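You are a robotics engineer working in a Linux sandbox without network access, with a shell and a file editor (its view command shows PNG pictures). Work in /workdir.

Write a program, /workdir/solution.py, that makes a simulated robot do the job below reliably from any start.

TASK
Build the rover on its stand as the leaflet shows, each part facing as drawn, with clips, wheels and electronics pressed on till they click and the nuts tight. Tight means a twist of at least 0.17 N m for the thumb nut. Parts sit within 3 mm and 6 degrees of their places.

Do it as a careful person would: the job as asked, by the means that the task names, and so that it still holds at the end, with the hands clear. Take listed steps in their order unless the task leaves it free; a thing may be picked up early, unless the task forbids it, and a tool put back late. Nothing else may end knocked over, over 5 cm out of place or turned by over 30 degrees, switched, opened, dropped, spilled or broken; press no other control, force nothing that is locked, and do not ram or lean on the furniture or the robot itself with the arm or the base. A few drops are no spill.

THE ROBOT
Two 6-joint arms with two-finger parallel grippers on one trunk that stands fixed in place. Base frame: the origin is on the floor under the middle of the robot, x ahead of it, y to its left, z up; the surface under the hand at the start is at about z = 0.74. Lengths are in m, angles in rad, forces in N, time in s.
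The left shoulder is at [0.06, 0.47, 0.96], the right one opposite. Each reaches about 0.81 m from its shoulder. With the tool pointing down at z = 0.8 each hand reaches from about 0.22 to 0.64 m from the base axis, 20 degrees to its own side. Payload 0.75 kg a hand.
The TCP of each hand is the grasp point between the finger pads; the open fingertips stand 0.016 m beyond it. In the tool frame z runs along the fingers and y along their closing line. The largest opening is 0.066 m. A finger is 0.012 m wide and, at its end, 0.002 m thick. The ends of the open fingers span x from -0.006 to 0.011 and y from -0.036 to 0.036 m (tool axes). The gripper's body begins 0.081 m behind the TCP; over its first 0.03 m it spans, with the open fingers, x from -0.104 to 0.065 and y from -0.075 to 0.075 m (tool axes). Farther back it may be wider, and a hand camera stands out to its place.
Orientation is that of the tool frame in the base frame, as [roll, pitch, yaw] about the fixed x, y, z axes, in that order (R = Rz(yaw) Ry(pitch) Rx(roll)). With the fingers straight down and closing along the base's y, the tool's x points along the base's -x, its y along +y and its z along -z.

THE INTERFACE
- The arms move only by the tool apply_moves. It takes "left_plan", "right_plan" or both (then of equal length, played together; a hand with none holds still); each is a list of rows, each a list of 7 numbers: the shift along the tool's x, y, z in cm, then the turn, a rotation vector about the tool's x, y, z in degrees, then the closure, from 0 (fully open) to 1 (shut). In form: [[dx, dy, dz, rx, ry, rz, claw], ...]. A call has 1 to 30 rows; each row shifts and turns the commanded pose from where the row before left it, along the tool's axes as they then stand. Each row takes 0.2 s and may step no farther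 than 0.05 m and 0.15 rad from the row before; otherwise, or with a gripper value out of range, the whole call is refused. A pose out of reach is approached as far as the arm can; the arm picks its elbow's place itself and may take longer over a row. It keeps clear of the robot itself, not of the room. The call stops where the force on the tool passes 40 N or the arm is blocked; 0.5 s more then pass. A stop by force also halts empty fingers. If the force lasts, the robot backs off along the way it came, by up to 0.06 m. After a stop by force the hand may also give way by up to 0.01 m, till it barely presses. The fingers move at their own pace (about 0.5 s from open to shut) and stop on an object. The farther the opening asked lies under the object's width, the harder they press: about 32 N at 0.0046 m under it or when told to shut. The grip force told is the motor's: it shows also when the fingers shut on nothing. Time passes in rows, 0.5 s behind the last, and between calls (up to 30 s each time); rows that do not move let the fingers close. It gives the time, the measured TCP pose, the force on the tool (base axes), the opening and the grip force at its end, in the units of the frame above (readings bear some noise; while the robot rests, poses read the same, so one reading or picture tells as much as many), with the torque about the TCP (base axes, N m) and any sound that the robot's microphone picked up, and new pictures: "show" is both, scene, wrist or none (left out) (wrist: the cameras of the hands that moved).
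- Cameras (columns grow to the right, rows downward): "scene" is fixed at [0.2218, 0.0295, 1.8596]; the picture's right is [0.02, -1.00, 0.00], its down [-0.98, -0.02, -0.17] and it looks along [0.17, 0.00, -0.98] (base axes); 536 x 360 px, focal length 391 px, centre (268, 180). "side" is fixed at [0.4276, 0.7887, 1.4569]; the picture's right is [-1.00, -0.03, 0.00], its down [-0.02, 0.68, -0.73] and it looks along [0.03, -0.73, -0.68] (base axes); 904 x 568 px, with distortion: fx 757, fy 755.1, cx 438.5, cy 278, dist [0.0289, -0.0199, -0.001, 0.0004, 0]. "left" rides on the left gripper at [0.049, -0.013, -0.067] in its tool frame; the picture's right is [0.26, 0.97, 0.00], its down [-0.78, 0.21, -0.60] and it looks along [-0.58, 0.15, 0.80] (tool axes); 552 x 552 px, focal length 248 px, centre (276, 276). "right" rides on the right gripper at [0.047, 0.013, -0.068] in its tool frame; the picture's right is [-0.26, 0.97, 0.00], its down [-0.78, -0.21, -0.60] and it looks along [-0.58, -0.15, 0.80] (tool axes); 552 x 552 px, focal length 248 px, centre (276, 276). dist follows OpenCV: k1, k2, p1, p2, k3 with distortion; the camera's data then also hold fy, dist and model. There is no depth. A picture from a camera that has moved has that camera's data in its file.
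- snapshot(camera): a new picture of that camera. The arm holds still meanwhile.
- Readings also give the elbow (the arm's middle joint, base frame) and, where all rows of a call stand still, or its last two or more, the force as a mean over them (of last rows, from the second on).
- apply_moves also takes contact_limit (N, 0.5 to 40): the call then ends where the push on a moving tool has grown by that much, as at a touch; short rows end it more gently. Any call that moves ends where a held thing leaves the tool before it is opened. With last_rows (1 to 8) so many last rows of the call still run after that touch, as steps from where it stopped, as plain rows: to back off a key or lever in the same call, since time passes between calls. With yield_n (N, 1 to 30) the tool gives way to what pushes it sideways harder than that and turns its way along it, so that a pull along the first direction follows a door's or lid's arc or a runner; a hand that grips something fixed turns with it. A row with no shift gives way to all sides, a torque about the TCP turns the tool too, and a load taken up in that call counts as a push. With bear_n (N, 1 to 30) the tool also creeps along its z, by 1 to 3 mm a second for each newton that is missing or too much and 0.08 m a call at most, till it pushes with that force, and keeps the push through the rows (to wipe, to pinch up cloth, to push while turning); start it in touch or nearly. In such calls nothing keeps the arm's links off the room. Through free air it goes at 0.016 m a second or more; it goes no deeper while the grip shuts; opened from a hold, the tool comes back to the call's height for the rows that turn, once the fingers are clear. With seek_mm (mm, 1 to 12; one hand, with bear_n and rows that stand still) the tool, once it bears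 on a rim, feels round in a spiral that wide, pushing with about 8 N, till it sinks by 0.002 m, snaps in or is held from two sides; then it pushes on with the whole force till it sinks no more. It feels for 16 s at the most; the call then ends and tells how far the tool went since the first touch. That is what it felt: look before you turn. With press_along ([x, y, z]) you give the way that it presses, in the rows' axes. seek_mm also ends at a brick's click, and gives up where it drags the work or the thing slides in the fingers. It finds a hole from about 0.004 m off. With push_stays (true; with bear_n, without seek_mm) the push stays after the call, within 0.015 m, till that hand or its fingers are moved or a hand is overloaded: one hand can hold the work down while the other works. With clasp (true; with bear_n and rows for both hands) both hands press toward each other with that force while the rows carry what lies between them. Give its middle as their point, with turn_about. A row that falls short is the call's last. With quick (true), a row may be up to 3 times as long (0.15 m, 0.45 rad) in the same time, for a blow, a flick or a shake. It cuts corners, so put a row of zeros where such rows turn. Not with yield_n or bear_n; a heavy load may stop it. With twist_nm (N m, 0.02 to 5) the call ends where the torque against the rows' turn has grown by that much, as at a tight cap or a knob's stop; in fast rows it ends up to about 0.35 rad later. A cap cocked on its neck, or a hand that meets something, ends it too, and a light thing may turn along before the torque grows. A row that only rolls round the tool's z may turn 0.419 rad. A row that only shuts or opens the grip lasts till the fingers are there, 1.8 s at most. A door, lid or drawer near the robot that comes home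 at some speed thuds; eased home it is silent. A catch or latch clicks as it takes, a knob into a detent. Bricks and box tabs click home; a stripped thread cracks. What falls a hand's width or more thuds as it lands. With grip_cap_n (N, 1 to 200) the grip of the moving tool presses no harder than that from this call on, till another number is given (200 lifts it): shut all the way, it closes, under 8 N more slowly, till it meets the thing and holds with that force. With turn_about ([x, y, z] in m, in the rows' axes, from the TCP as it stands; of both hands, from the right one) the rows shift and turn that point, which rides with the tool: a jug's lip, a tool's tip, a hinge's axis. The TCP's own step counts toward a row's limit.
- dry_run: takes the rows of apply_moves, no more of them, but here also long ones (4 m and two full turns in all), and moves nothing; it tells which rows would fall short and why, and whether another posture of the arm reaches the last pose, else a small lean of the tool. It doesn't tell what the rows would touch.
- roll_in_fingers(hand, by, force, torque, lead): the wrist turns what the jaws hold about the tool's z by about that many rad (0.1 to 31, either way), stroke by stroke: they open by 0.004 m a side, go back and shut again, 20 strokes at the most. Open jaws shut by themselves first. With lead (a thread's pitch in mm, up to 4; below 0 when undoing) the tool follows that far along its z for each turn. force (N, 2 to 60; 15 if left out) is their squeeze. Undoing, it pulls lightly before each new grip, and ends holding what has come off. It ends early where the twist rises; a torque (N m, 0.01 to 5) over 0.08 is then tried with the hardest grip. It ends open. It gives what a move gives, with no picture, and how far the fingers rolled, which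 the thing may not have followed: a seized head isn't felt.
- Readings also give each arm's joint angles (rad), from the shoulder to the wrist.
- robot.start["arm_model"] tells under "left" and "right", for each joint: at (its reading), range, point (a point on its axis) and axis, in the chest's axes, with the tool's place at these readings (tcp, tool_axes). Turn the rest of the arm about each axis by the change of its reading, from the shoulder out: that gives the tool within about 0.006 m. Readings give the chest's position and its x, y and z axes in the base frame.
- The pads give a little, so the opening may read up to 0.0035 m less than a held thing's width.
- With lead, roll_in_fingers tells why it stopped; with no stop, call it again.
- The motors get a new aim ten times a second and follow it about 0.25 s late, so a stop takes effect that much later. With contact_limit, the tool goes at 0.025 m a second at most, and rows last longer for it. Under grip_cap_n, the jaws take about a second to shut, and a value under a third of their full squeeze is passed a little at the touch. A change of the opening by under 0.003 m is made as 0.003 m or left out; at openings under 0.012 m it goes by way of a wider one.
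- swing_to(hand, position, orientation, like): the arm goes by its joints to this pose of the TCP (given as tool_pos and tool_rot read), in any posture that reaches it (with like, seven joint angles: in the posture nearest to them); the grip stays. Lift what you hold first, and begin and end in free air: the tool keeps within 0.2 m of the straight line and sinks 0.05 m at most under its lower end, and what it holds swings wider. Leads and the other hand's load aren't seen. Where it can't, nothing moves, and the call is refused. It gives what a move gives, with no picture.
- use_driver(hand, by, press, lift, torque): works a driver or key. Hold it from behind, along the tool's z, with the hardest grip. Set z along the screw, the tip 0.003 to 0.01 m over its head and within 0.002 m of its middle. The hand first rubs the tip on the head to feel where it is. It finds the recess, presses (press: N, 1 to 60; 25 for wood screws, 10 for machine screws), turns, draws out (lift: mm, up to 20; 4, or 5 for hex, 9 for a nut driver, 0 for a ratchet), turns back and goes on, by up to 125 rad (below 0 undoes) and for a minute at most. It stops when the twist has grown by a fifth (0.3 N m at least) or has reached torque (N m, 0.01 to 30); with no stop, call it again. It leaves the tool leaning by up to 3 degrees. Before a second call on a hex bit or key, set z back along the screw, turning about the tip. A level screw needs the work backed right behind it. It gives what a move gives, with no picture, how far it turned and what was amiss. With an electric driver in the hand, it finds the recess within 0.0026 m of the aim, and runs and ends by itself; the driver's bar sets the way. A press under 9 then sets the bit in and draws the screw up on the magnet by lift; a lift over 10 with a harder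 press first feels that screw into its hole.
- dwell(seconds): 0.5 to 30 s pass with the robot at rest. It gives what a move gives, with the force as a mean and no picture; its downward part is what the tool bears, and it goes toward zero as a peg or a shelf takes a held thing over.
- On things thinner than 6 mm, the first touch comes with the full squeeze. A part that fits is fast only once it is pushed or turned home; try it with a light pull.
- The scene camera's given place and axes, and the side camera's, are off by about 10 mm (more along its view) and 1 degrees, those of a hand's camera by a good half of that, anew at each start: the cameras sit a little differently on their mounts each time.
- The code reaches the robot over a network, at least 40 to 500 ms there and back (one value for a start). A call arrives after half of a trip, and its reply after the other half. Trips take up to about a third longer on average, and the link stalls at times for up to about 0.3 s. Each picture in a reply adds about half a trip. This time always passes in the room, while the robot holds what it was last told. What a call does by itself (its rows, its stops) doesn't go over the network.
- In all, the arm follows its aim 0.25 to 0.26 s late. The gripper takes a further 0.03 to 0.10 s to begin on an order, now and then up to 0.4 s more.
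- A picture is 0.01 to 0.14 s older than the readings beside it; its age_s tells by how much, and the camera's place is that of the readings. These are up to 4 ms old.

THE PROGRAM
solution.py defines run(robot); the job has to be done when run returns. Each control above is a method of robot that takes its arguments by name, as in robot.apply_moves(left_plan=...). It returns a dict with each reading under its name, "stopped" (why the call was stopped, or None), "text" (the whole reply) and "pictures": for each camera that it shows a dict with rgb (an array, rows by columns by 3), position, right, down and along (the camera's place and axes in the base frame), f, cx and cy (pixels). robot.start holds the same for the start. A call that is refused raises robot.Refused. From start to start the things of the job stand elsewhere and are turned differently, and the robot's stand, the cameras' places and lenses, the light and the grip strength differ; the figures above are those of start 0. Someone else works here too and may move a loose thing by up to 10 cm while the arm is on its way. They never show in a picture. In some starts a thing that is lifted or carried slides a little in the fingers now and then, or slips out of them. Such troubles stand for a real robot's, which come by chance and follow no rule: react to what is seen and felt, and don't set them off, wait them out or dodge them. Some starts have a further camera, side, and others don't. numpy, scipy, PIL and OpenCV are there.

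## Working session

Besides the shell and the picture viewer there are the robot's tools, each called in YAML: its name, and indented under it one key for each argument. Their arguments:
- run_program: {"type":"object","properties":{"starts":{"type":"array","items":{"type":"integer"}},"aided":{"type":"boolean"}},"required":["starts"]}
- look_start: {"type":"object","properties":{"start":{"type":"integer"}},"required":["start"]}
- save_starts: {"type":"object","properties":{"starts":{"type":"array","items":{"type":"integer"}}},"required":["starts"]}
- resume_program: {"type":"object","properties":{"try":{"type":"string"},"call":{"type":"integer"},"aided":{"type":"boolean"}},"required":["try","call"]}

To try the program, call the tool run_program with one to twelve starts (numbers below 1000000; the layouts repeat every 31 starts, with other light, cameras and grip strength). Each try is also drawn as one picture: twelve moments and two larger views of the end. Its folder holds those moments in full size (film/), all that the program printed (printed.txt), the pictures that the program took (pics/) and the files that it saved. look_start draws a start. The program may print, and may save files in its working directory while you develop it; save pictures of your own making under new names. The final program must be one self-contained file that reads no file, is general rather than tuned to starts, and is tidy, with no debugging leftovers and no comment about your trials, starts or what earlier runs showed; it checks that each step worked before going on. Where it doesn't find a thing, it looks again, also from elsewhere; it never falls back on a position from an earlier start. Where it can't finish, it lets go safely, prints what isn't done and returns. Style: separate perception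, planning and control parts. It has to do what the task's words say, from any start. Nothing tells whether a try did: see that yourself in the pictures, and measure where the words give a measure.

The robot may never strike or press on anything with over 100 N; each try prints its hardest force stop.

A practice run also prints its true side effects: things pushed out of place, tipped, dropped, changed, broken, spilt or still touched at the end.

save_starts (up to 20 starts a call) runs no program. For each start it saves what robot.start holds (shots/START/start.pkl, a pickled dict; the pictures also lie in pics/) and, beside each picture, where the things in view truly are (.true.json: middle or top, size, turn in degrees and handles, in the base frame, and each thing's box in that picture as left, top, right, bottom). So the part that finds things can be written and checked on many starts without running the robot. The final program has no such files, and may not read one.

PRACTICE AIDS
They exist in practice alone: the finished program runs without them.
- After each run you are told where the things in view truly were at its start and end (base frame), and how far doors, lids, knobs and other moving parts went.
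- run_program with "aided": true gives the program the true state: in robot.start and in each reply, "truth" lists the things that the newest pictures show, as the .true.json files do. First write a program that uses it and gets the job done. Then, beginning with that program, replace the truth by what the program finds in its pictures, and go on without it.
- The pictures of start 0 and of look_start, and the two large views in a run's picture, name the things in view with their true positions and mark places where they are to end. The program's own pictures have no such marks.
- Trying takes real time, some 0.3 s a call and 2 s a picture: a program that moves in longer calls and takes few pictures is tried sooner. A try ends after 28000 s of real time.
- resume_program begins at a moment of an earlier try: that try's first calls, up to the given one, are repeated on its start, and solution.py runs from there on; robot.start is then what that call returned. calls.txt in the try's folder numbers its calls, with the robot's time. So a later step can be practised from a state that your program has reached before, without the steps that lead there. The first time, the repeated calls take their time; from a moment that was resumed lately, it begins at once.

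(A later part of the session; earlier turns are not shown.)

```bash
cd /workdir; cat src/f_planning.py; cat src/g_control.py
```

```text
# ======================================================================================
# Planning: room around the hand, routes and viewpoints
# ======================================================================================

FAR = 30.0


def clearance(a, b):
    """The least distance between two things (below 0 if they overlap), or FAR if it is more."""
    to_a = inv(a.T) @ b.T
    spheres = a.shape.distances(apply(to_a, b.shape.centres)) - b.shape.radii
    near_a, near_b = (spheres < FAR).any(1), (spheres < FAR).any(0)
    if not near_a.any():
        return FAR
    least = FAR
    for shape, chosen, points in ((a.shape, near_a, apply(to_a, b.shape.probes)),
                                  (b.shape, near_b, apply(inv(to_a), a.shape.probes))):
        centres, radii = shape.centres[chosen], shape.radii[chosen, None]
        low, high = np.maximum((centres - radii).min(0), shape.low), np.minimum((centres + radii).max(0), shape.high)
        points = points[((points > low - least) & (points < high + least)).all(1)]
        if len(points):
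            least = min(least, float(shape.distances(points, chosen).min()))
    return least


class Room:
    """Tells how much room moving things have among obstacles."""

    def __init__(self, obstacles):
        self.obstacles = obstacles
        corners = [apply(thing.T, thing.shape.corners) for thing in obstacles]
        self.low, self.high = np.array([c.min(0) for c in corners]), np.array([c.max(0) for c in corners])

    def around(self, thing, enough=-np.inf):
        """The least distance to an obstacle; the search ends early once it is under enough."""
        corners = apply(thing.T, thing.shape.corners)
        apart = np.maximum(self.low - corners.max(0), corners.min(0) - self.high).max(1)
        least = FAR
        for number in np.argsort(apart):
            if apart[number] >= least or least < enough:
                break
            least = min(least, clearance(thing, self.obstacles[number]))
        return least

    def within(self, thing, distance):
        """The obstacles that are nearer than a distance, and how near."""
        corners = apply(thing.T, thing.shape.corners)
        apart = np.maximum(self.low - corners.max(0), corners.min(0) - self.high).max(1)
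        pairs = [(self.obstacles[k], clearance(thing, self.obstacles[k])) for k in np.flatnonzero(apart < distance)]
        return [(obstacle, room) for obstacle, room in pairs if room < distance]


def height_over_table(thing):
    return float((thing.shape.corners @ thing.T[2, :3]).min() + thing.T[2, 3] - TABLE_Z)


def straight(chain, T, shift, step=8.0):
    """Postures that move the tool from a pose along a line, as nearly as the joints allow."""
    shares = np.linspace(0, 1, max(2, int(np.ceil(norm(shift) / step)) + 1))
    poses = np.repeat(T[None], len(shares), 0)
    poses[:, :3, 3] += shares[:, None] * shift
    q = chain.solve(poses)
    q[:, [3, 5]] = np.unwrap(q[:, [3, 5]], axis=0)
    return np.clip(q, chain.LOW + 1e-6, chain.HIGH - 1e-6)


def sweep(start, end, step=20.0):
    """Postures on the way from one to another, about a step apart at the hand."""
    length = np.abs(end - start) @ [600, 600, 500, 150, 250, 110]
    return start + (end - start) * np.linspace(0, 1, int(length / step) + 2)[:, None]


class Router:
    """Finds free ways for a hand and what it holds. Bodies are things placed in the tool's frame."""

    RISES = (0, 45, 90, 150, 230)

    def __init__(self, chain, bodies, room):
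        self.chain, self.bodies, self.room = chain, bodies, room

    def margin(self, postures, enough):
        least = FAR
        for T in self.chain.tool(np.array(postures)):
            for body in self.bodies:
                moved = Thing(body.shape, T @ body.T)
                least = min(least, height_over_table(moved), self.room.around(moved, enough))
            if least < enough:
                break
        return least

    def headroom(self, T, shift):
        """The least room around the bodies as they shift from a pose and then rise."""
        way = [shift / 2] + [shift + rise * EZ for rise in range(0, 100, 12)]
        return min(self.room.around(Thing(body.shape, pose(step) @ T @ body.T)) for step in way for body in self.bodies)

    def sidestep(self, T):
        """The shift that takes the bodies out from under what would keep them from rising."""
        shifts = [length * rot(k * 30 * DEG * EZ) @ EX + 3 * EZ for length in (12, 24, 40, 60) for k in range(12)]
        return max(shifts, key=lambda shift: min(self.headroom(T, shift), 7) - norm(shift) / 25)

    def exits(self, q, safe):
        """Ways up from a posture that come no nearer to anything than is safe, or than it is already."""
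        T, needed, ways = self.chain.tool(q), min(self.margin([q], -5) - 1.5, safe), []
        for rise in self.RISES:
            way = np.vstack([q, straight(self.chain, T, rise * EZ, 15)[1:]]) if rise else q[None]
            if rise and (np.abs(np.diff(way, axis=0)).max() > 0.6 or self.margin(way[len(ways[-1]):], needed) < needed):
                break
            ways.append(way)
        return ways

    def route(self, start, end):
        """Legs from one posture to another, or None."""
        for (safe, wanted), folded in itertools.product(((5, 22), (5, 9), (0, 9), (-3, 4)), (False, True)):
            pairs = itertools.product(self.exits(start, safe), self.exits(end, safe))
            for up, down in sorted(pairs, key=lambda pair: len(pair[0]) + len(pair[1])):
                stops = [up[-1], down[-1]]
                if folded:
                    stops[1:1] = [np.r_[q[0], -0.55, 1.9, q[3:]] for q in stops]
                if self.margin(stops, wanted) < wanted:
                    continue
                if all(self.margin(sweep(a, b), wanted) >= wanted for a, b in zip(stops, stops[1:])):
                    return [leg for leg in [up, *zip(stops, stops[1:]), down[::-1]] if len(leg) > 1]
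        return None


def search_pattern(way, span, pitch):
    """Offsets across a direction at which to feel for a seat, in widening rings, and turns for a part with a wide span."""
    R, turn = turn_onto(EZ, way), 1.6 / span if span > 40 else 0.0
    offsets = [R @ [np.sin(a), np.cos(a), 0] * ring * pitch for ring, count in enumerate((1, 6, 10))
               for a in np.arange(count) * 2 * np.pi / count]
    offsets.sort(key=lambda offset: round(norm(offset) - 0.3 * abs(offset[2]) - 0.1 * offset[2], 1))
    centred = [(offsets[0], share * turn) for share in ((0, 0, 1, -1) if turn else (0, 0))]
    return centred + list(zip(offsets[1:], itertools.cycle((0, turn / 2, -turn / 2))))


def viewpoints(chain, mount, target, distance, direction, near, roll=None):
    """Postures, the best first, in which the camera has a point in the clear part of its picture."""
    aim = mount[:3, :3] @ unit([0, -0.38, 1])
    leans = [rot(lean * DEG * np.array([np.cos(a), np.sin(a), 0])) for lean in (0, 10, 20, 30, 42, 55)
             for a in np.arange(12 if lean else 1) * np.pi / 6]
    rolls = turns(2, np.arange(18) * np.pi / 9) @ turn_onto(aim, EZ)
    R = (turn_onto(EZ, direction) @ np.array(leans)[:, None] @ rolls).reshape(-1, 3, 3)
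    poses = np.repeat(np.eye(4)[None], len(R), 0)
    poses[:, :3, :3], poses[:, :3, 3] = R, target - R @ (aim * distance + mount[:3, 3])
    q = chain.solve(poses)
    cost = chain.strain(q) + 2.5 * np.arccos(np.clip(R @ aim @ unit(direction), -1, 1))
    cost += 0.1 * np.abs(q - near).sum(1) if roll is None else 0.6 * np.abs(q[:, 5] - roll)
    return [q[k] for k in np.argsort(cost) if np.isfinite(cost[k])]


# ======================================================================================
# Control: one arm
# ======================================================================================

class Trouble(Exception):
    """A step did not go as planned."""


class Arm:
    """Moves one arm by its joints, allowing for their give and friction. Poses and postures are true ones.

    failures: the tool's poses in which a grasp or a fitting went wrong.
    """

    STIFFNESS = np.array([45.0, 250, 230, 12, 115, 12])
    SAG = np.array([0, 2.85, 2.0, 0, 4.0, 0]) / 1000
    FRICTION = np.array([2.0, 3.5, 3.0, 1.0, 1.0, 2.0]) / 1000
    LOAD_FRICTION = np.array([0, 1.35, 0.2, 0, 0, 0]) / 1000
    DEADBAND = np.array([0.25, 0.5, 0.5, 1.0, 1.0, 2.0]) / 1000

    def __init__(self, robot, hand):
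        self.robot, self.hand, side = robot, hand, 1 if hand == "left" else -1
        self.signs = np.array([-side, 1, 1, -side, 1, -side])
        self.chain = Chain((60, 470 * side, 960))
        self.home = np.array([0.35 * side, -0.5, 2.2, 0, 1.4, 0])
        self.closure, self.bias, self.held, self.sounds, self.failures = 0.0, np.eye(4), None, "", []
        self.read(robot.start)
        mount = inv(self.chain.tool(self.reading)) @ Picture(robot.start["pictures"][hand]).T
        self.calibration = Calibration(self.chain, mount)
        self.restart(self.reading, True)

    def restart(self, command, lost):
        """Takes a posture for the robot's own aim. lost: whether that is only a guess."""
        self.aim, self.command, self.told, self.lost = self.reading, command, self.chain.tool(command), lost

    def read(self, reply):
        """Takes over a reply's readings; the tool's pose sharpens the joint angles."""
        q = np.array(reply[self.hand + "_joint angles"])[[0, 1, 3, 4, 5, 6]] * self.signs
        told = pose(np.array(reply[self.hand + "_tool_pos"]) * 1000,
                    Rotation.from_euler("xyz", reply[self.hand + "_tool_rot"]).as_matrix())
        origins, axes, _, T = self.chain.links(q)
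        weights = np.repeat([1 / 0.08, 1 / 0.001], 3)
        slope = carried_along(T[:3, 3], origins, axes).T * weights[:, None]
        self.reading = q + np.linalg.solve(slope.T @ slope + np.eye(6) / 0.001 ** 2, slope.T @ (gap(T, told) * weights))
        self.opening = reply[self.hand + "_width"] * 1000
        self.force = np.array(reply.get(self.hand + "_mean force") or reply[self.hand + "_ft_force"])
        self.reply, self.sounds = reply, self.sounds + str(reply.get("heard") or "")
        if reply.get('heard'): note('HEARD', reply['heard'])  #D

    def posture(self):
        return self.calibration.true(self.reading)

    def tool(self):
        return self.chain.tool(self.posture())

    def clicked(self):
        """Whether the last thing heard was a part snapping in, and not one popping off."""
        return self.sounds.rfind("snap") > self.sounds.rfind("pop")

    def gripping(self):
        """Whether the fingers are shut on something."""
        return self.closure == 1 and self.opening > 2.5

    def slipped(self):
        """Whether the fingers no longer have their load by the faces by which they lifted it."""
        return not self.gripping() or abs(self.opening - self.held.width) > 4

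    def lead(self, q, way):
        """How far the command has to lie beyond a posture that is reached in this direction."""
        torque = self.chain.links(q)[2]
        drag = way * (self.FRICTION + self.LOAD_FRICTION * np.abs(torque))
        return drag - self.SAG * torque

    def swing(self, command):
        """Sets the robot's own aim outright. Only in free air."""
        T = self.chain.tool(command)
        self.read(self.robot.swing_to(hand=self.hand, position=(T[:3, 3] / 1000).tolist(),
                                      orientation=Rotation.from_matrix(T[:3, :3]).as_euler("xyz").tolist(),
                                      like=np.insert(command * self.signs, 2, 0).tolist()))
        self.restart(command, False)

    def spaced(self, commands):
        """Commanded postures, with more between them where a row would be too long."""
        spaced, last = [], self.command
        for command in commands:
            for count in itertools.count(1):
                postures = last + (command - last) * np.linspace(0, 1, count + 1)[:, None]
                poses = self.chain.tool(postures)
                steps = np.array([gap(np.eye(4), inv(a) @ b) for a, b in zip(poses, poses[1:])])
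                if np.linalg.norm(steps[:, :3], axis=1).max() < 48 and np.linalg.norm(steps[:, 3:], axis=1).max() < 0.145:
                    break
            spaced, last = spaced + list(postures[1:]), command
        return spaced

    def row(self, command):
        """The next row, toward a commanded posture. Rows count to two decimals; the rest goes into later ones."""
        step = gap(np.eye(4), inv(self.told) @ self.chain.tool(command))
        shift, turn = np.round(step[:3] / 10, 2), np.round(step[3:] / DEG, 2)
        self.command, self.told = command, self.told @ pose(shift * 10, rot(turn * DEG))
        return [float(value) for value in (*shift, *turn, self.closure)]

    def send(self, commands, **options):
        """Plays commanded postures. Returns False if the robot stopped or fell short."""
        commands = self.spaced(commands)
        while commands:
            count = 30 if len(commands) > 34 else len(commands) if len(commands) <= 30 else len(commands) - 5
            rows, commands = [self.row(command) for command in commands[:count]], commands[count:]
            reply = self.robot.apply_moves(**{self.hand + "_plan": rows}, **({} if commands else options))
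            self.read(reply)
            if reply["stopped"] or "out of reach" in reply["text"] or "would meet" in reply["text"]:
                note("STOPPED", self.hand, reply["stopped"] or reply["text"][:300].replace("\n", " "))  #D
                self.restart(self.reading + self.lead(self.reading, 0) / 2, True)
                return False
        return True

    def follow(self, path, still=0, push=None, **options):
        """Goes through postures, a row for each. push: a force (N) at the fingertips that swells meanwhile, then ends."""
        command, commands = self.command, []
        for goal in self.calibration.reading(np.array(path)):
            way = np.where(np.abs(goal - self.aim) > self.DEADBAND, np.sign(goal - self.aim), 0)
            self.aim = np.where(way, goal, self.aim)
            low, high = self.aim + self.lead(self.aim, -1), self.aim + self.lead(self.aim, 1)
            command = np.where(way < 0, low, np.where(way > 0, high, np.clip(command, low, high)))
            commands.append(command)
        if push is not None:
            origins, axes, _, T = self.chain.links(self.aim)
            torque = carried_along(apply(T, FINGERTIP), origins, axes)[:, :3] @ push / 1000
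            shares = np.r_[0, 0.35, 0.7, np.ones(len(commands) + 3), 0.5, 0]
            commands = list(commands + [command] * 8 + np.outer(shares, torque / self.STIFFNESS))
        return self.send(commands + commands[-1:] * still, **options)

    def paced(self, leg, speed):
        """Postures along a leg, a row apart, that start and end gently. Speed: mm a row."""
        leg = np.array(leg)
        fine = np.vstack([leg[:1]] + [sweep(a, b, 40)[1:] for a, b in zip(leg, leg[1:])])
        poses = self.chain.tool(fine)
        steps = np.array([gap(a, b) for a, b in zip(poses, poses[1:])])
        lengths = np.maximum(np.linalg.norm(steps[:, :3], axis=1) / speed, np.linalg.norm(steps[:, 3:], axis=1) / 0.14)
        marks = np.r_[0, np.cumsum(np.maximum(lengths, np.abs(np.diff(fine, axis=0)).max(1) / 0.2) + 1e-9)]
        count = int(np.ceil(marks[-1] + 1.5))
        pace = np.minimum(1, 0.25 + 0.4 * np.minimum(np.arange(count), np.arange(count)[::-1]))
        at = np.cumsum(pace) / pace.sum() * marks[-1]
        return [np.array([np.interp(mark, marks, column) for column in fine.T]) for mark in at]

    def travel(self, legs, **options):
        if self.lost:
            with contextlib.suppress(self.robot.Refused):
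                self.swing(self.reading + self.lead(self.reading, 0))
        self.bias = np.eye(4)
        return self.follow([q for leg in legs for q in self.paced(leg, 40)], **options)

    def glide(self, *poses, step=4.0, turn=0.05, still=2, **options):
        """Moves the tool straight from one nearby pose to the next, by about a step a row."""
        if not self.follow(self.line(poses, step, turn), still, **options):
            raise Trouble("the arm was stopped")

    def wind(self, poses, twist_nm):
        """Turns the tool through nearby poses. Returns whether the twist rose by so much that it ended there."""
        if self.follow(self.line(poses, 4.0, 0.15), twist_nm=twist_nm):
            return False
        if "torque grew" not in str(self.reply["stopped"]):
            raise Trouble("the arm was stopped")
        self.relax()
        return True

    def line(self, poses, step, turn):
        first = self.calibration.true(self.aim)
        stops, path = [self.chain.tool(first)] + [self.bias @ T for T in poses], []
        for start, end in zip(stops, stops[1:]):
            miss = gap(start, end)
            count = int(max(norm(miss[:3]) / step, norm(miss[3:]) / turn)) + 1
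            path += [blend(start, end, share) for share in np.linspace(0, 1, count + 1)[1:]]
        q = self.chain.solve(np.array(path))
        q[:, [3, 5]] = np.unwrap(np.vstack([first, q])[:, [3, 5]], axis=0)[1:]
        return np.clip(q, self.chain.LOW - 0.01, self.chain.HIGH + 0.01)

    def learn(self, point):
        """Allows from now on for how far the tool, at one of its points, fell short of its aim."""
        wanted = inv(self.bias) @ self.chain.tool(self.calibration.true(self.aim)) @ pose(point)
        miss = gap(self.tool() @ pose(point), wanted)
        self.bias = twist(miss * np.repeat([0.65, 0.5], 3), wanted[:3, 3]) @ self.bias

    def close_in(self, T, point, way, distances, **options):
        """Nears a pose in short steps through free air, each of which corrects the next."""
        for distance in distances:
            self.glide(pose(-way * distance) @ T, **(options if distance == distances[-1] else {}))
            self.learn(point)

    def reach_in(self, T, distances):
        """Lowers the open fingers into a pose. If something keeps them from it, they rise again."""
        self.close_in(T, PAD, -EZ, distances)
        note("reached", apply(T, PAD) - apply(self.tool(), PAD))  #D
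        if norm(apply(T, PAD) - apply(self.tool(), PAD)) > 6:
            self.failures.append(T)
            self.relax()
            self.glide(pose(30 * EZ) @ self.tool())
            raise Trouble("the open fingers meet something")

    def relax(self):
        """Takes back any push."""
        self.aim = self.reading
        self.send([self.reading + self.lead(self.reading, 0)] * 2)

    def set_opening(self, opening, **options):
        self.closure = float(np.clip(1 - opening / OPENING, 0, 1))
        self.send([self.command] * 2, **options)
        note("opening", opening, round(self.opening, 1), self.reply[self.hand + "_gripper_force"])  #D

    def picture(self):
        """The picture that came with the last move, or a new one."""
        data = (self.reply.get("pictures") or {}).get(self.hand) if self.reply is not self.robot.start else None
        if data is None:
            self.send([self.command] * 2, show="wrist")
            data = self.reply["pictures"].get(self.hand) or self.robot.snapshot(camera=self.hand)["pictures"][self.hand]
        self.reply = {**self.reply, "pictures": None}
        return WristPicture(data, self.calibration, self.reading, self.opening, self.held is not None)

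    def holds(self, kind):
        return self.held is not None and self.held.kind is kind

    def bodies(self):
        """The gripper and its load, in the tool's frame."""
        gripper = Thing(gripper_shape(self.hand, round(self.opening)), np.eye(4))
        return [gripper] + ([Thing(self.held.body, self.held.T)] if self.held else [])
```

```bash
cd /workdir; cat src/b_models.py
```

```text
# ======================================================================================
# Models of the kit. The rover's frame: x across, y to the rear, z up from the chassis plate.
# ======================================================================================

SIDES = (-1, 1)
POSTS = [(43, 73.5), (-43, 73.5), (38, -71.5), (-38, -71.5)]
STAND_HEIGHT, PLATE, LEAFLET_LEAN = 40.0, 4.0, 30 * DEG
STAND_EDGES = [((27, 0, -PLATE), EY), ((-27, 0, -PLATE), -EY), ((0, -45.5, -PLATE), EX)]
THREAD_LEAD, THREAD_TURN = 0.8 / (2 * np.pi), 37.0
SEATED_TWIST, TIGHT_TWIST = 0.15, 0.25
CARRY_ONLY = 1.5


def mark(radius, z, at=(0, 0)):
    """The mouth of a hole in a level face."""
    return rod(radius, (z, z + 0.05), at, sides=12), "hole"


def stand_pieces():
    top = STAND_HEIGHT
    pieces = [(box((-27, 27), (-45.5, 74.5), (0, top)), "wood"), (box((-45, 45), (-35.5, 64.5), (0, 3.5)), "white")]
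    pieces += [(lathe([(r, top), (r, top + 10.7), (r - 1.4, top + 13)], (0, y), sides=12), "metal")
               for r, y in ((2.4, 2.5), (3.9, 62.5))]
    return pieces + [mark(3.1, 3.5, (37 * k, y)) for k in SIDES for y in (-25.5, 54.5)]


def chassis_pieces():
    pieces = [(slab(52.5, 83.5, 9, (-PLATE, 0)), "blue"), mark(2.3, 0, (0, 2.5)), mark(3.95, 0, (0, 62.5)),
              (rod(8, (-21, -PLATE), (0, -68)), "other")]
    for at in POSTS:
        pieces += [(rod(2.4, (0, 45.6), at, sides=12), "blue"),
                   (lathe([(2.47, 45.6), (2.47, 60.7), (1.5, 62.2)], at, sides=12), "metal")]
    for k in SIDES:
        walls = [((35.7, 38.4), (-60, -15), 8.8), ((22.1, 35.7), (-60, -57.2), 8.8), ((22.1, 35.7), (-17.8, -15), 8.8),
                 ((28.9, 49.1), (-12, -9.2), 7.8), ((28.9, 49.1), (61.2, 64), 7.8)]
        walls += [(x, y, height) for x, height in (((26.1, 28.9), 10.7), ((49.1, 52), 6.8)) for y in ((-12, 13.8), (31.2, 64))]
        pieces += [(box(k * np.array(x), y, (0, height)), "blue") for x, y, height in walls]
    return pieces


def deck_pieces():
    pieces = [(slab(52.5, 83.5, 9, (-PLATE, 0)), "white"), (box((-22, 22), (-13.5, -3.5), (18, 27.6)), "black"),
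              (rod(9, (0, 8.4), (0, -37.5)), "black"), mark(4.26, 8.4, (0, -37.5)),
              (box((-10.9, 10.9), (-74.4, -64.4), (0, 9.8)), "black"),
              (box((-6.2, 6.2), (-70.7, -68.1), (9.8, 9.85)), "hole")]
    pieces += [mark(2.9, 0, at) for at in POSTS]
    for k in SIDES:
        pieces += [(box((14 * k, 22 * k), (-13.5, -3.5), (0, 18)), "black")]
        for y in (16.5, 72.5):
            pieces += [(rod(3.5, (0, 4.8), (21 * k, y), sides=12), "metal"),
                       (lathe([(1.5, 4.8), (1.5, 9.4), (0.75, 10.9)], (21 * k, y), sides=8), "metal")]
    return pieces


def battery_pieces():
    return [(slab(35, 19, 4.3, (0, 20.4)), "green"), (box((-25, 25), (-13, 13), (20.4, 20.6)), "white")]


def motor_pieces():
    return [(box((-9.6, 9.6), (-12.8, 34.5), (-11, 11)), "yellow"), (rod(10.1, (-31.2, -12.8), axis="y"), "metal"),
            (rod(10.1, (-35, -31.2), axis="y"), "black"),
            (lathe([(2.56, 9.6), (2.56, 26), (1.6, 27.1)], (23.6, 0), "x", 12), "white")]


def clip_pieces():
    depth = (-7.6, 7.6)
    legs = [(np.vstack([box((9.9 * k, 13.3 * k), depth, (-15.2, 4.4)), box((11.1 * k, 13.3 * k), depth, (-17.6,))]), "red")
            for k in SIDES]
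    return legs + [(box((-13.3, 13.3), depth, (4.4, 8.4)), "red"), (box((-6, 6), depth, (8.4, 18)), "red")]


def wheel_pieces():
    """The axle lies along x; the spoked side faces +x."""
    return [(lathe([(30.35, -12.9), (32.5, -9.3), (32.5, 9.3), (30.35, 12.9)], axis="x", sides=32), "black"),
            (rod(24.3, (-13, 13), axis="x", sides=24), "yellow"), (rod(3, (-13.05, -13), axis="x"), "hole")]


def spacer_pieces():
    return [(rod(6, (-21, 21)), "metal"), mark(3.2, 21), mark(3.2, -21.05)]


def nut_pieces():
    return [(rod(12, (4, 13), sides=24), "brass"), (rod(7, (0, 4)), "brass"), mark(2.75, 13), mark(2.75, -0.05)]


def board_pieces():
    pieces = [(slab(26.7, 34, 3.3, (0, 1.6)), "green"), (box((-7.1, 7.1), (19.9, 34), (1.6, 12)), "white"),
              (box((-6.9, 6.9), (-8.9, 4.9), (1.6, 2.8)), "hole")]
    for k in SIDES:
        pieces += [(box((21.5 * k, 26.6 * k), (-22, 22), (1.6, 10.1)), "black")]
        pieces += [mark(1.9, 1.6, (21 * k, y)) for y in (-28, 28)]
    return pieces


def sensor_pieces():
    blade = np.vstack([box((-6, 6), (-1.1, 1.1), (0, -6.5)), box((-5.3, 5.3), (-0.4, 0.4), (-8,))])
    pieces = [(box((-22.5, 22.5), (-0.8, 0.6), (5, 26)), "blue"), (box((-14, 14), (0.6, 1.9), (10, 21)), "black"),
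              (box((-8, 8), (-2.1, 2.1), (0, 5)), "black"), (blade, "brass")]
    return pieces + [(rod(8, (-13, -0.8), (12.8 * k, 15.5), "y"), "metal") for k in SIDES]


def beacon_pieces():
    return [(rod(10.75, (0, 9)), "black"), (lathe([(10.35, 9), (10.35, 21), (8.2, 26)]), "orange"),
            (lathe([(2.6, -8), (3.7, -7), (3.7, 0)], sides=12), "black")]


def leaflet_pieces():
    sheet = box((0, 1.5), (-210, 210), (0, 297)) @ rot(LEAFLET_LEAN * EY).T
    return [(sheet, "white")]


def peg_plate_pieces():
    pegs = [(rod(2, (8, 20), (25 * i, 28 * j), sides=8), "wood") for i in SIDES for j in SIDES]
    return pegs + [(box((-40, 40), (-45, 45), (0, 8)), "wood")]


def deck_rest_pieces():
    bars = [(box((-45, 45), (38 * k, 50 * k), (0, 12)), "wood") for k in SIDES]
    return bars + [(box((-6, 6), (-38, 38), (0, 4.5)), "wood")]


def socket_block_pieces():
    boxes = [((-45, -11), (-17, 17), (0, 12)), ((-11, 11), (-17, 17), (0, 6)), ((11, 45), (-17, 17), (0, 12)),
             ((11, 45), (-14, -7.5), (12, 18.5))]
    return [(box(*spans), "wood") for spans in boxes]


class Kind:
    """A sort of part: its shape, the ways it can lie and the places where it can be pinched.

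    clues: material, least and most area and height over the table of patches that give it away.
    downs: own directions that point down when it lies on the table, the usual ones first.
    pinches: middle, closing direction, width and cost of each pair of faces that the fingers can take;
        those that cost CARRY_ONLY or more are no good for putting it into a seat.
    axle: its axis, if it is round; halves: axes about which half a turn changes nothing.
    perches: heights of its origin at which it may be found upright on a holder; cradle: the box of the first one.
    leans: by the number of a way to lie, a turn (own axes) with which it may be let go and still sinks into it.
    """

    def __init__(self, name, pieces, clues=(), downs=(-EZ,), pinches=(), axle=None, halves=(), perches=(), cradle=None,
                 leans=()):
        self.name, self.clues, self.pinches, self.axle, self.leans = name, clues, pinches, axle, dict(leans)
        self.shape, self.body = Shape(pieces, 2.0), Shape([piece for piece in pieces if piece[1] != "hole"], 4.0)
        self.flips = [np.eye(4)] + [spin(np.pi * axis) for axis in halves]
        spins = [np.eye(4)] if axle is None else [spin(k * 15 * DEG * axle) for k in range(24)]
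        self.symmetries = np.array([flip @ turn for flip in self.flips for turn in spins])
        self.rests = [self.resting(unit(down)) for down in downs]
        self.perches = [pose((0, 0, TABLE_Z + height)) for height in perches]
        self.cradle = cradle and Shape([(box(*cradle), "wood")], 8)

    def resting(self, down):
        """The pose, over the base's origin, in which it lies on the table on its face in this direction."""
        planes = ConvexHull(self.body.corners).equations
        centre = self.body.centre if self.axle is None else self.axle * (self.axle @ self.body.centre)
        face = planes[np.argmax(planes[:, :3] @ down / -(planes[:, :3] @ centre + planes[:, 3]))]
        R = turn_onto(face[:3], -EZ)
        return pose([*-(R @ centre)[:2], TABLE_Z - face[3]], R)

    def grounded(self, T):
        """A pose raised or lowered till it just touches the table."""
        return pose((0, 0, TABLE_Z - apply(T, self.body.corners)[:, 2].min())) @ T

    def headings(self, T, count):
        """A level pose turned to so many headings, or to one if that makes no difference."""
        upright = self.axle is not None and abs(T[2, :3] @ self.axle) > 0.9
        return [spin(2 * np.pi * k / count * EZ) @ T for k in range(1 if upright else count)]

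    def stances(self):
        """The poses, over the base's origin, in which it may be found."""
        count = int(np.clip(self.shape.radius * 0.7, 18, 60))
        return [T for level in self.perches[:1] + self.rests for T in self.headings(level, count)]

    def nearest(self, T, wanted):
        """Of all poses that look just like T, the one turned most like another."""
        poses = [T @ flip for flip in self.flips]
        if self.axle is not None:
            poses = [pose(P[:3, 3], turn_onto(wanted[:3, :3] @ self.axle, P[:3, :3] @ self.axle) @ wanted[:3, :3])
                     for P in poses]
        return max(poses, key=lambda P: (P[:3, :3] * wanted[:3, :3]).sum())

    def settled(self, T, levels=None):
        """The pose nearest to T in which it lies on the table or a holder, or as in one of the given poses."""
        options = []
        for rest, flip in itertools.product(levels or self.rests + self.perches, self.flips):
            up = (rest @ flip)[2, :3]
            if self.axle is not None:
                lengthwise = up @ self.axle
                across = unit(T[2, :3] - self.axle * (T[2, :3] @ self.axle) + 1e-9 * EY)
                up = lengthwise * self.axle + np.sqrt(max(0.0, 1 - lengthwise ** 2)) * across
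            options.append((norm([rest[2, 3] - T[2, 3], *100 * (up - T[2, :3])]), rest[2, 3], up))
        _, height, up = min(options, key=lambda option: option[0])
        return pose([*T[:2, 3], height], turn_onto(T[:3, :3] @ up, EZ) @ T[:3, :3])


STAND = Kind("stand", stand_pieces())
LEAFLET = Kind("leaflet", leaflet_pieces(), downs=[], perches=[0])
PEG_PLATE = Kind("peg plate", peg_plate_pieces(), [("wood", 2500, 12000, 8)], halves=[EZ])
DECK_REST = Kind("deck rest", deck_rest_pieces(), [("wood", 1200, 6000, 10)], halves=[EZ])
SOCKET_BLOCK = Kind("socket block", socket_block_pieces(), [("wood", 1200, 6000, 10)])
CHASSIS = Kind("chassis", chassis_pieces(), [("blue", 4000, 35000, 25)], perches=[23.7], cradle=((-45, 45), (-55, 75), (0, 18)),
               pinches=[((0, 2, 5), EX, 57.6, 0), ((0, 2, 6.6), EX, 57.6, 0.5)])
DECK = Kind("upper deck", deck_pieces(), [("black", 200, 3000, 25)], perches=[16], cradle=((-45, 45), (-55, 55), (0, 11)),
            pinches=[((0, -8.5, 22), EY, 10, 0.3), ((0, -8.5, 19), EX, 44, 0)])
BATTERY = Kind("battery", battery_pieces(), [("green", 300, 5500, 15)], halves=[EZ],
               pinches=[((0, 0, 11), EY, 38, 0)] + [((x, 0, 15), EY, 38, 0.03 * abs(x)) for x in (-20, -10, 10, 20)])
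MOTOR = Kind("motor", motor_pieces(), [("yellow", 400, 4000, 14)], [-EZ, EZ, -EX],
             [((0, -4, z), EX, 19.2, 0) for z in (-3, 3)] + [((0, -4, 0), EZ, 22, 0.2)])
CLIP = Kind("clip", clip_pieces(), [("red", 120, 2000, 9)], [EY, -EZ, EX], halves=[EZ],
            pinches=[((0, 0, 3), EX, 26.6, 0), ((0, 0, 14), EX, 12, 0.4), ((0, 0, 11), EY, 15.2, 0.2)]
            + [((0, 2 * k, 11.2), EZ, 13.6, 1.5) for k in SIDES])
WHEEL = Kind("wheel", wheel_pieces(), [("black", 650, 8500, 38)], [-EZ, EX, -EX],
             [((0, 0, 20), EX, 26, 0), ((0, 0, 26), EX, 26, 0.2)], axle=EX, perches=[36], cradle=((-21, 21), (-30, 30), (0, 11)))
SPACER = Kind("spacer", spacer_pieces(), [("hole", 3, 70, 42), ("hole", 3, 70, 50), ("metal", 200, 1000, 7)], [-EZ, EX],
              [((0, 0, 12), EX, 12, 0), ((0, 0, 17), EX, 12, 0.5), ((0, 0, 0), EX, 12, 0.3), ((0, 2.4, 11), EX, 12, 0.6)],
              axle=EZ, halves=[EX], perches=[29, 24.7])
NUT = Kind("thumb nut", nut_pieces(), [("hole", 3, 60, 13), ("brass", 100, 1150, 9)], [-EZ, EZ],
           [((0, 0, 8.5), EX, 24, 0), ((0, 0, 10.3), EX, 24, 0.6)], axle=EZ)
BOARD = Kind("board", board_pieces(), [("green", 500, 7000, 3)],
             pinches=[((0, 0, 7), EX, 53.3, 0), ((0, 0, 8.6), EX, 53.3, 0.3), ((0, 27, 8), EX, 14.2, 2)]
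             + [((0, 14 * k, 8.3), EX, 53.3, 0.7) for k in SIDES] + [((24 * k, 0, 7.5), EY, 44, 2.5) for k in SIDES])
SENSOR = Kind("sensor", sensor_pieces(), [("blue", 100, 3000, 12)], [-EY, EY, (0, -0.4, 1)],
              [((0, -6, 15.5), EX, 41.6, 0), ((0, -2.5, 15.5), EX, 45, 0.3)]
              + [((17 * k, -2, 15.5), EZ, 21, 2) for k in SIDES], leans={1: -25 * DEG * EX})
BEACON = Kind("beacon", beacon_pieces(), [("orange", 110, 1500, 12)], [EX, EZ], [((0, 0, 11), EX, 20.8, 0)], axle=EZ)
SPOT = Kind("spot", [(rod(1, (-1, 1)), "other")], pinches=[((0, 0, 0), EX, width, width / 50) for width in (25, 38, 55)], axle=EZ)

WHEEL_AND_MOTOR = tuple(((-11.5, 0, z), (np.cos(slant), 0, -np.sin(slant)), 55, cost)
                        for z, slant, cost in ((3, 0, 0), (5, 0, 0.3), (8, 0, 1), (8, 8 * DEG, 1.4)))
HOLDERS = [PEG_PLATE, SOCKET_BLOCK, DECK_REST]
KIT = {CHASSIS: 1, DECK: 1, WHEEL: 2, BATTERY: 1, MOTOR: 2, BOARD: 1, CLIP: 2, BEACON: 1, SENSOR: 1, NUT: 4, SPACER: 4}


class Seat:
    """A part's place on the rover.

    host: the kind that carries it; T: its pose in the host's frame; way: the direction in which it goes on.
    depth: how far it goes from the first touch; rim: the same from the last edge that can hold it up.
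    tips: its points that touch first.
    fix: how it is made fast: "drop", "click", "squeeze" or "screw"; slack: how far short it may be before that.
    lean: the sideways share of a push that keeps the rover from tipping over the stand's edge.
    """

    def __init__(self, kind, host, T, depth, tips, fix="drop", slack=2.5, way=-EZ, lean=0, rim=None):
        self.kind, self.host, self.T, self.depth, self.way, self.lean = kind, host, T, depth, way, lean
        self.tips, self.fix, self.slack, self.rim = np.array(tips, float), fix, slack, rim or depth


def assembly_steps():
    """The leaflet's steps, each a list of seats."""
    return [
        [Seat(CHASSIS, STAND, pose((0, 0, STAND_HEIGHT + PLATE)), 13, [(0, 2.5, -PLATE), (0, 62.5, -PLATE)])],
        [Seat(BATTERY, CHASSIS, pose((0, -37.5, 0)), 8.8, box((-33, 33), (-17, 17), (0,)))],
        [Seat(MOTOR, CHASSIS, pose((39.05 * k, 26, 11), rot((k - 1) * np.pi / 2 * EY)), 10.7,
              [(0, -35, -11 * k), (0, 34.5, -11 * k)], rim=7.8) for k in SIDES],
        [Seat(CLIP, CHASSIS, pose((39.05 * k, 22.45, 17.6)), 22, box((-11, 11), (0,), (-17.6,)), "click", 4,
              lean=-0.3 * k * EX) for k in SIDES],
        [Seat(WHEEL, CHASSIS, pose((67.3 * k, 49.6, 11), rot((k - 1) * np.pi / 2 * EZ)), 11.9, [(-13, 0, 0)],
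              "squeeze", 5, -k * EX) for k in SIDES],
        [Seat(SPACER, CHASSIS, pose((*at, 21)), 62.2, [(0, 0, -21)], slack=10) for at in POSTS],
        [Seat(DECK, CHASSIS, pose((0, 0, 46)), 20.2, [(*at, -PLATE) for at in POSTS])],
        [Seat(NUT, CHASSIS, pose((*at, 46)), 16.2, [(0, 0, 0)], "screw", 6) for at in POSTS],
        [Seat(BOARD, DECK, pose((0, 44.5, 4.8)), 6.1, box((-21, 21), (-28, 28), (0,)), "click", 4)],
        [Seat(BEACON, DECK, pose((0, -37.5, 8.4)), 8, [(0, 0, -8)], "click", 5.5)],
        [Seat(SENSOR, DECK, pose((0, -69.4, 9.8)), 8, box((-6, 6), (0,), (-8,)), "click", 4.5, lean=0.42 * EY)]]


def rover_shadow(wheels):
    """The space under and around the rover, in the stand's frame, with or without that of its wheels."""
    boxes = [box((-53, 53), (-84, 84), (0, 110))] + [box((-100, 100), (15, 84), (0, 90))] * wheels
    return Shape([(corners, "other") for corners in boxes], 8)
```

```bash
cd /workdir; cat tmp/d7.py; cat tmp/lg.sh; grep -an "TROUBLE" runs/042_start90/log.txt | head; ls runs/042_start90/*.pkl | tail -5
```

```text
exec(open('/workdir/dev/plan_lib.py').read())
for f in ('137','351'):
    st=revive(f'/workdir/runs/042_start72/state{f}.pkl',None);W=st.world
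    print([(p.kind.name[:5],p.middle().round().tolist()) for p in W.parts if p.kind in (MOTOR,CLIP,STAND)])
    for m in W.of(MOTOR):
        print(m.T.round(2)[:3].tolist());diag(st,stop_of(m),m,'pick')
        for k in (2,3): 
            c,v=plan_transfers(W,st.arms,m,st.goals([st.seats[k]]))
    for k in (2,3): diag(st,st.goals([st.seats[k]])[0],m,'seat%d'%k)
#!/bin/bash
# lg.sh RUN[:S] [from] [to] : the log without perception chatter
r=${1%%:*}; s='*'; [[ $1 == *:* ]] && s=${1##*:}
f=$(ls -d /workdir/runs/$(printf %03d $((10#$r)))_start$s|head -1)/log.txt
grep -avE "\] (observe|load|opening|examine|found|stand view|fingers|spoked)" $f | awk -v a=${2:-0} -v b=${3:-99999} '{n=substr($1,2)+0; if($1!~/^\[[0-9]/ || (n>=a&&n<=b)) print}' | sed -E 's/ [0-9]+s cpu[0-9]+\]/]/; s/  +/ /g' | cut -c1-220
169:[128 403s cpu84] TROUBLE the battery is not where it was
603:[434 1099s cpu124] TROUBLE the spacer has shifted in the fingers
892:[592 1418s cpu150] TROUBLE the spacer does not go home in its seat
899:[600 1440s cpu151] TROUBLE the spacer is not where it was
1208:[775 1801s cpu181] TROUBLE the spacer does not go home in its seat
1216:[783 1819s cpu182] TROUBLE the spacer is not where it was
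1434:[895 2198s cpu275] TROUBLE no spacer could be brought to its seat
1561:[964 2451s cpu332] TROUBLE no spacer could be brought to its seat
1600:[978 2502s cpu338] TROUBLE the spacer is not properly between the fingers
1601:[978 2502s cpu338] TROUBLE no free way
runs/042_start90/state400.pkl
runs/042_start90/state629.pkl
runs/042_start90/state76.pkl
runs/042_start90/state91.pkl
runs/042_start90/tape.pkl
```

```bash
cd /workdir; cat src/d_map.py
```

```text
# ======================================================================================
# Perception: the map of the table, and the arms' calibration against it
# ======================================================================================

def soften(information, covariance):
    """Information that is left when a further error is added."""
    return np.linalg.solve(np.eye(6) + information @ covariance, information)


class Calibration:
    """What parts one arm's readings from the truth: joint offsets, bending under weight and the camera's mount."""

    SPREAD = np.r_[np.array([1.2, 1.2, 1.2, 2, 2, 3.5]) * DEG, 1e-6, 0.0015, 0.003, 0.01, 0.015, 1e-6,
                   [7] * 3, [0.7 * DEG] * 3]
    LOCAL_SPREAD = np.array([1.2, 1.2, 1.5, 3, 3, 4]) / 1000

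    def __init__(self, chain, mount):
        self.chain, self.first_mount = chain, mount
        self.values, self.prior = np.zeros(18), np.diag(self.SPREAD ** -2)
        self.local, self.local_doubt, self.locality = np.zeros(6), np.diag(self.LOCAL_SPREAD ** 2), np.zeros(6)

    def nearness(self, q):
        """How much the local offsets, which come from the last pictures, still say about a posture."""
        return np.exp(-(((q - self.locality) / [0.5, 0.5, 0.5, 1.2, 1.0, 2.0]) ** 2).sum(-1, keepdims=True))

    def error(self, q, local=True):
        return self.values[:6] + self.values[6:12] * self.chain.links(q)[2] + local * self.nearness(q) * self.local

    def true(self, reading):
        return reading + self.error(reading)

    def reading(self, q):
        return q - self.error(q - self.values[:6])

    def mount(self):
        return twist(self.values[12:], FINGERTIP) @ self.first_mount

    def camera(self, reading):
        return self.chain.tool(self.true(reading)) @ self.mount()

    def slopes(self, readings, points):
        """How points that ride with the camera move and turn with each value."""
        origins, axes, torque, T = self.chain.links(readings + self.error(readings, local=False))
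        joints = carried_along(points[:, None], origins, axes)
        tool_axes, tip = T[:, :3, :3].transpose(0, 2, 1), T[:, :3, :3] @ FINGERTIP + T[:, :3, 3]
        shifts = np.concatenate([tool_axes, 0 * tool_axes], -1)
        slopes = [joints, joints * torque[..., None], shifts, carried_along(points[:, None], tip[:, None], tool_axes)]
        return T @ self.mount(), np.concatenate(slopes, 1).transpose(0, 2, 1)

    def localise(self, reading, terms):
        """Updates the local offsets by the slopes, weights and misses of one picture's sightings."""
        kept = 0.93 * self.nearness(reading)
        information = np.linalg.inv(kept ** 2 * self.local_doubt + (1 - kept ** 2) * np.diag(self.LOCAL_SPREAD ** 2))
        pull = information @ (kept * self.local)
        for slope, weights, miss in terms:
            information, pull = information + slope.T @ weights @ slope, pull + slope.T @ weights @ miss
        self.local_doubt, self.locality = np.linalg.inv(information), reading
        self.local = self.local_doubt @ pull

    def find_fingers(self, pictures):
        """Takes the camera's mount from where the open fingers show, against the background of several pictures."""
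        view = copy.copy(pictures[0])
        view.levels, view.hidden = np.mean([p.levels for p in pictures], 0).astype(np.uint16), 0 * view.hidden
        fingers, fits = Thing(finger_shape(OPENING), np.eye(4)), []
        for depth in (-12, -6, 0, 6, 12):
            view.T = self.first_mount
            for _, T in match_poses(view, fingers.shape, [pose(view.T[:3, 2] * depth)], 20, level=False):
                view.T = inv(T) @ self.first_mount
                fit = Fit([(view, fingers)], [Tie(view, 7, 0.6 * DEG)]).run(8)
                fits.append((fit.quality(fingers)[0], view.T, fit.information))
        quality, self.first_mount, information = max(fits, key=lambda entry: entry[0])
        note("fingers", round(quality, 2), self.first_mount[:3, 3])  #D
        L = lever(self.first_mount[:3, 3] - FINGERTIP)
        self.prior[12:, 12:] = soften(L.T @ information @ L, np.diag(np.repeat([0.3, 0.4 * DEG], 3) ** 2))


class WristPicture(Picture):
    """A picture from a hand's camera, with the fingers left out."""

    def __init__(self, data, calibration, reading, opening, holding):
        super().__init__(data)
        self.calibration, self.reading, self.opening, self.holding = calibration, reading, opening, holding
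        self.screen()

    def place(self):
        self.T = self.calibration.camera(self.reading)

    def screen(self):
        self.place()
        tool = inv(self.calibration.mount())
        joints = self.calibration.chain.links(self.calibration.true(self.reading))[0][1:4]
        limbs = [Thing(limb_shape(), pose(a, turn_onto(EZ, b - a))) for a, b in zip(joints, joints[1:])]
        self.hidden = self.cover([Thing(finger_root_shape(self.opening), self.T @ tool), *limbs], 10)
        if self.holding:
            self.riders = [Thing(finger_shape(self.opening, 0.7), tool)]
        else:
            self.hidden |= self.cover([Thing(finger_shape(self.opening, 0.7), self.T @ tool)], 2)


class Part(Thing):
    """A thing of a known kind. seat: where it sits on the rover; levels: poses that tell its height and lean there."""

    def __init__(self, kind, T, seat=None, levels=None):
        super().__init__(kind.shape, T)
        self.kind, self.body, self.seat, self.levels = kind, kind.body, seat, levels
        self.absences, self.fast, self.checked, self.turned = 0, False, False, 0.0

    def middle(self):
        return apply(self.T, self.shape.centre)

    def loose(self):
        return self.kind in KIT and self.seat is None

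    def solid(self):
        return Thing(self.body, self.T, self)


class Load(Part):
    """A part in a hand. Its poses are in the tool's frame; the anchor is where it was when last it moved there."""

    def __init__(self, kind, T, grip, width):
        """grip: the tool's pose in the part's frame with the pinched faces flat between the fingers."""
        super().__init__(kind, T)
        self.anchor, self.pinch, self.across, self.width = self.T, apply(grip, PAD), grip[:3, 1], width
        self.refused = False

    def settle(self, picture, others):
        """Takes its pose from a picture in which the fingers have just shut on it where it lay."""
        tool = picture.T @ inv(picture.calibration.mount())
        centred = pose((0, -apply(self.T, self.pinch)[1], 0)) @ self.T
        results = []
        for T in (centred, spin(self.squaring(), PAD) @ centred):
            thing = Thing(self.shape, tool @ T)
            ties = [Tie(thing, (1.5, 1.5, 0.4), np.array([1, 1, 4]) * DEG, at=pose(apply(tool, PAD)))]
            results.append((Fit([(picture, thing)], ties, others).run(8, 500).quality(thing)[0], inv(tool) @ thing.T))
        quality, T = max(results, key=lambda entry: entry[0])
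        note("settle", round(quality, 2), gap(self.T, T) * [1, 1, 1, 57, 57, 57], "pinch at", apply(T, self.pinch))  #D
        self.T = self.anchor = T

    def squaring(self):
        """The turn by which the fingers bring the pinched faces flat against themselves."""
        return rotvec(turn_onto(self.T[:3, :3] @ self.across, EY))

    def follow(self, picture, others):
        """Takes its pose from a picture, allowing for a slip. Returns how well the picture bears it out."""
        tool = picture.T @ inv(picture.calibration.mount())

        def fit(T, shift, turn, reach):
            thing = Thing(self.shape, tool @ T)
            ties = [Tie(thing, shift, np.array(turn) * DEG, at=tool @ pose(PAD))]
            return Fit([(picture, thing)], ties, others).run(reach, 500).outlines[0]

        firm, slipped = fit(self.anchor, 0.3, 0.4, 3), fit(self.anchor, (3, 0.5, 3), (1.5, 8, 1.5), 10)
        if max(firm.quality(), slipped.quality()) < 0.4:
            tries = [pose(shift) @ spin(angle * DEG * EY, PAD) @ self.anchor
                     for angle in (-24, -12, 0, 12, 24) for shift in (0 * EZ, 5 * EZ)]
            slipped = max([slipped] + [fit(T, (4, 0.5, 4), (2, 8, 2), 12) for T in tries], key=Outline.quality)
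        outline = slipped if slipped.outdoes(firm) else firm
        self.T = inv(tool) @ outline.thing.T
        if outline is slipped:
            note("SLIP", gap(self.anchor, self.T) * [1, 1, 1, 57, 57, 57], round(firm.quality(), 2), round(outline.quality(), 2), round(firm.support().sum()), round(outline.support().sum()))  #D
            self.anchor = self.T
        note("load", self.kind.name, round(outline.quality(), 2), gap(self.anchor, self.T) * [1, 1, 1, 57, 57, 57], "free", gap(self.anchor, inv(tool) @ slipped.thing.T) * [1, 1, 1, 57, 57, 57], round(slipped.quality(), 2))  #D
        picture.riders.append(Thing(self.body, inv(picture.calibration.mount()) @ self.T))
        return outline.quality()


class Sighting:
    """Where one picture shows a part, relative to the camera."""

    def __init__(self, outline, part):
        picture = outline.picture
        self.calibration, self.reading, self.part = picture.calibration, picture.reading, part
        self.seen, information = outline.evidence()
        ray = inv(self.seen)[:3, 3] - part.shape.centre
        extent = np.ptp(picture.project(outline.points()), axis=0).mean() + 1
        floor = np.diag(np.repeat([0.2 + 0.001 * norm(ray), 0.2 * DEG + 0.3 / extent], 3) ** 2)
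        floor[:3, :3] += np.outer(ray, ray) * (0.5 / extent + 0.01 * (part.kind is WHEEL)) ** 2
        if part.kind.axle is not None:
            floor[3:, 3:] += 1e4 * np.outer(part.kind.axle, part.kind.axle)
        self.information = soften(information, floor)

    def repeated_by(self, picture, within=0.15):
        return picture.calibration is self.calibration and np.abs(picture.reading - self.reading).max() < within


class World:
    """What stands where, as far as the pictures have told."""

    def __init__(self, calibrations):
        self.calibrations, self.sightings = calibrations, []
        self.parts, self.clutter, self.table = [], [Thing(trunk_shape(), np.eye(4))], np.zeros((0, 3))
        self.around_deck = []

    def of(self, kind):
        return [part for part in self.parts if part.kind is kind]

    def add(self, part):
        """Enters a part that was found. The table reaches at least that far, and a cradle under it will stay."""
        self.parts.append(part)
        self.table = np.vstack([self.table, part.middle()])
        footing = pose((*part.T[:2, 3], TABLE_Z), rot(np.arctan2(part.T[1, 0], part.T[0, 0]) * EZ))
        if part.kind.cradle and abs(part.T[2, 3] - part.kind.perches[0][2, 3]) < 2.5:
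            self.clutter.append(Thing(part.kind.cradle, footing))
        if part.kind is DECK and not self.around_deck:
            self.around_deck.append(Thing(Shape([(slab(100, 130, 60, (0, 15)), "wood")], 8), footing))

    def unsafe(self):
        """Where nothing should be put down: around the rover, and where the deck's rest may lie hidden."""
        return [Thing(rover_shadow(True), self.of(STAND)[0].T)] + self.around_deck * (not self.of(DECK_REST))

    def remove(self, part):
        self.parts.remove(part)

    def moved(self, part, T):
        """Gives a part a new pose; its earlier sightings stay with the old one."""
        ghost = copy.copy(part)
        for sighting in self.sightings:
            sighting.part = ghost if sighting.part is part else sighting.part
        part.T, part.absences = T, 0

    def obstacles(self, without=None, clutter=True):
        return [part.solid() for part in self.parts if part is not without] + self.clutter * clutter

    def register(self, picture, reach=4, parts=None, slack=1.0):
        """Sets a picture's camera by the known parts in it, and notes where it shows them. Returns their qualities."""
        parts = [part for part in (self.parts if parts is None else parts)
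                 if picture.share_seen(part) > 0.15 and norm(part.middle() - picture.T[:3, 3]) < 12 * part.shape.radius + 200]
        stand_ins = [Thing(part.shape, part.T) for part in parts]
        ties = [Tie(picture, 2 * slack, 0.4 * DEG * slack)] + [Tie(thing, slack, slack * DEG) for thing in stand_ins]
        others = [part for part in self.parts if part not in parts]
        fit = Fit([(picture, thing) for thing in stand_ins], ties, others).run(reach, 400)
        qualities = {}
        for part, outline in zip(parts, fit.outlines):
            if outline.weight.sum() > 6:
                qualities[part] = outline.quality()
                if qualities[part] > 0.4:
                    self.sightings = [s for s in self.sightings if not (s.part is part and s.repeated_by(picture))]
                    self.sightings.append(Sighting(outline, part))
                    part.absences = 0
                elif qualities[part] < 0.2 and outline.weight.sum() > 15:
                    part.absences += 1
        return qualities

    def observe(self, picture, focus, thorough):
        """Corrects the arm's pose by a picture, going mainly by one part; if thorough, also the whole map."""
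        qualities = self.register(picture)
        if thorough:
            self.adjust(1)
        sightings = [sighting for sighting in self.sightings if sighting.reading is picture.reading]
        if qualities.get(focus, 0) <= 0.4:
            sightings += [sighting for sighting in self.sightings if sighting.part is focus and sighting.repeated_by(picture, 0.25)]
        doubt = np.diag(np.repeat([0.5, 0.5 * DEG], 3) ** 2)
        picture.calibration.localise(picture.reading, [
            (-slope[:, :6], weights if part is focus else soften(weights, doubt), miss)
            for part, slope, weights, miss in self.terms(sightings, 6.0)])
        picture.place()
        note("observe", " ".join(f"{'*' * (s.part is focus)}{s.part.kind.name[:5]}:{qualities.get(s.part, 0):.2f}({s.miss[0]:.1f},{s.miss[1]:.1f},{s.miss[2]:.1f})" for s in sightings), "low", [(p.kind.name[:5], round(q, 2)) for p, q in qualities.items() if q <= 0.4], "local", picture.calibration.local * 1000)  #D
        return qualities

    def tipped(self, picture):
        """Whether a picture shows the chassis tipped over an edge of the stand."""
        chassis, outlines = self.of(CHASSIS)[0], []
        others = [part for part in self.parts if part is not chassis]
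        for T in [np.eye(4)] + [spin(angle * DEG * axis, edge) for edge, axis in STAND_EDGES for angle in (4, 8, 13)]:
            trial = Thing(chassis.shape, chassis.T @ T)
            outlines += Fit([(picture, trial)], [Tie(trial, 1.5, 2 * DEG)], others).run(5, 400).outlines
        best = max(outlines, key=lambda outline: outline.support().sum())
        note("tipped", round(angle_between(best.thing.T[:3, 2], chassis.T[:3, 2]) / DEG, 1), round(best.quality(), 2))  #D
        return best.quality() > 0.3 and angle_between(best.thing.T[:3, 2], chassis.T[:3, 2]) > 1.8 * DEG

    def adjust(self, rounds=3):
        """Finds the calibrations and the parts' poses that agree best with all sightings."""
        parts = list(dict.fromkeys(sighting.part for sighting in self.sightings))
        first = 18 * len(self.calibrations)
        slots = {part: first + 6 * k + np.arange(6) for k, part in enumerate(parts)}
        for turn in range(rounds):
            leniency = 4.0 * 3 ** (rounds - 1 - turn)
            information, pull = np.zeros((first + 6 * len(parts),) * 2), np.zeros(first + 6 * len(parts))
            for number, calibration in enumerate(self.calibrations):
                own = 18 * number + np.arange(18)
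                information[np.ix_(own, own)] += calibration.prior
                pull[own] -= calibration.prior @ calibration.values
                sightings = [sighting for sighting in self.sightings if sighting.calibration is calibration]
                for part, slope, weights, miss in self.terms(sightings, leniency):
                    index = np.r_[own, slots[part]]
                    information[np.ix_(index, index)] += slope.T @ weights @ slope
                    pull[index] -= slope.T @ weights @ miss
            for part, index in slots.items():
                weights, miss = self.lying(part, leniency)
                information[index, index] += weights + np.repeat([30.0, 0.3], 3) ** -2
                pull[index] += weights * miss
            change = np.linalg.solve(information, pull)
            for number, calibration in enumerate(self.calibrations):
                calibration.values = calibration.values + change[18 * number:18 * number + 18]
            for part, index in slots.items():
                part.T = twist(change[index], part.T[:3, 3]) @ part.T
                if part.kind.grounded(part.T)[2, 3] > part.T[2, 3] + 1:
                    part.T = part.kind.settled(part.T)

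    @staticmethod
    def terms(sightings, leniency):
        """For each of some sightings by one arm: its part, and the slope, weights and size of its miss."""
        if not sightings:
            return
        cameras, slopes = sightings[0].calibration.slopes(np.array([s.reading for s in sightings]),
                                                          np.array([s.part.T[:3, 3] for s in sightings]))
        for sighting, camera, slope in zip(sightings, cameras, slopes):
            seen = camera @ sighting.seen
            T = sighting.part.T if sighting.part.kind.axle is None else sighting.part.kind.nearest(sighting.part.T, seen)
            axes = np.kron(np.eye(2), seen[:3, :3])
            miss, weights = gap(seen, T), axes @ sighting.information @ axes.T
            sighting.miss, sighting.chi = miss, miss @ weights @ miss  #D
            yield sighting.part, np.c_[-slope, np.eye(6)], weights / (1 + miss @ weights @ miss / leniency ** 2), miss

    @staticmethod
    def lying(part, leniency):
        """Weights and misses of a part's height and lean, if it seems to lie flat."""
        miss = gap(part.T, part.kind.settled(part.T, part.levels))
        weights = np.array([0, 0, 0.3 ** -2, (0.2 * DEG) ** -2, (0.2 * DEG) ** -2, 0])
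        if part.kind not in (STAND, LEAFLET):
            weights = weights / (1 + weights @ miss ** 2 / (1.5 * leniency) ** 2) ** 2
        return weights, miss
```

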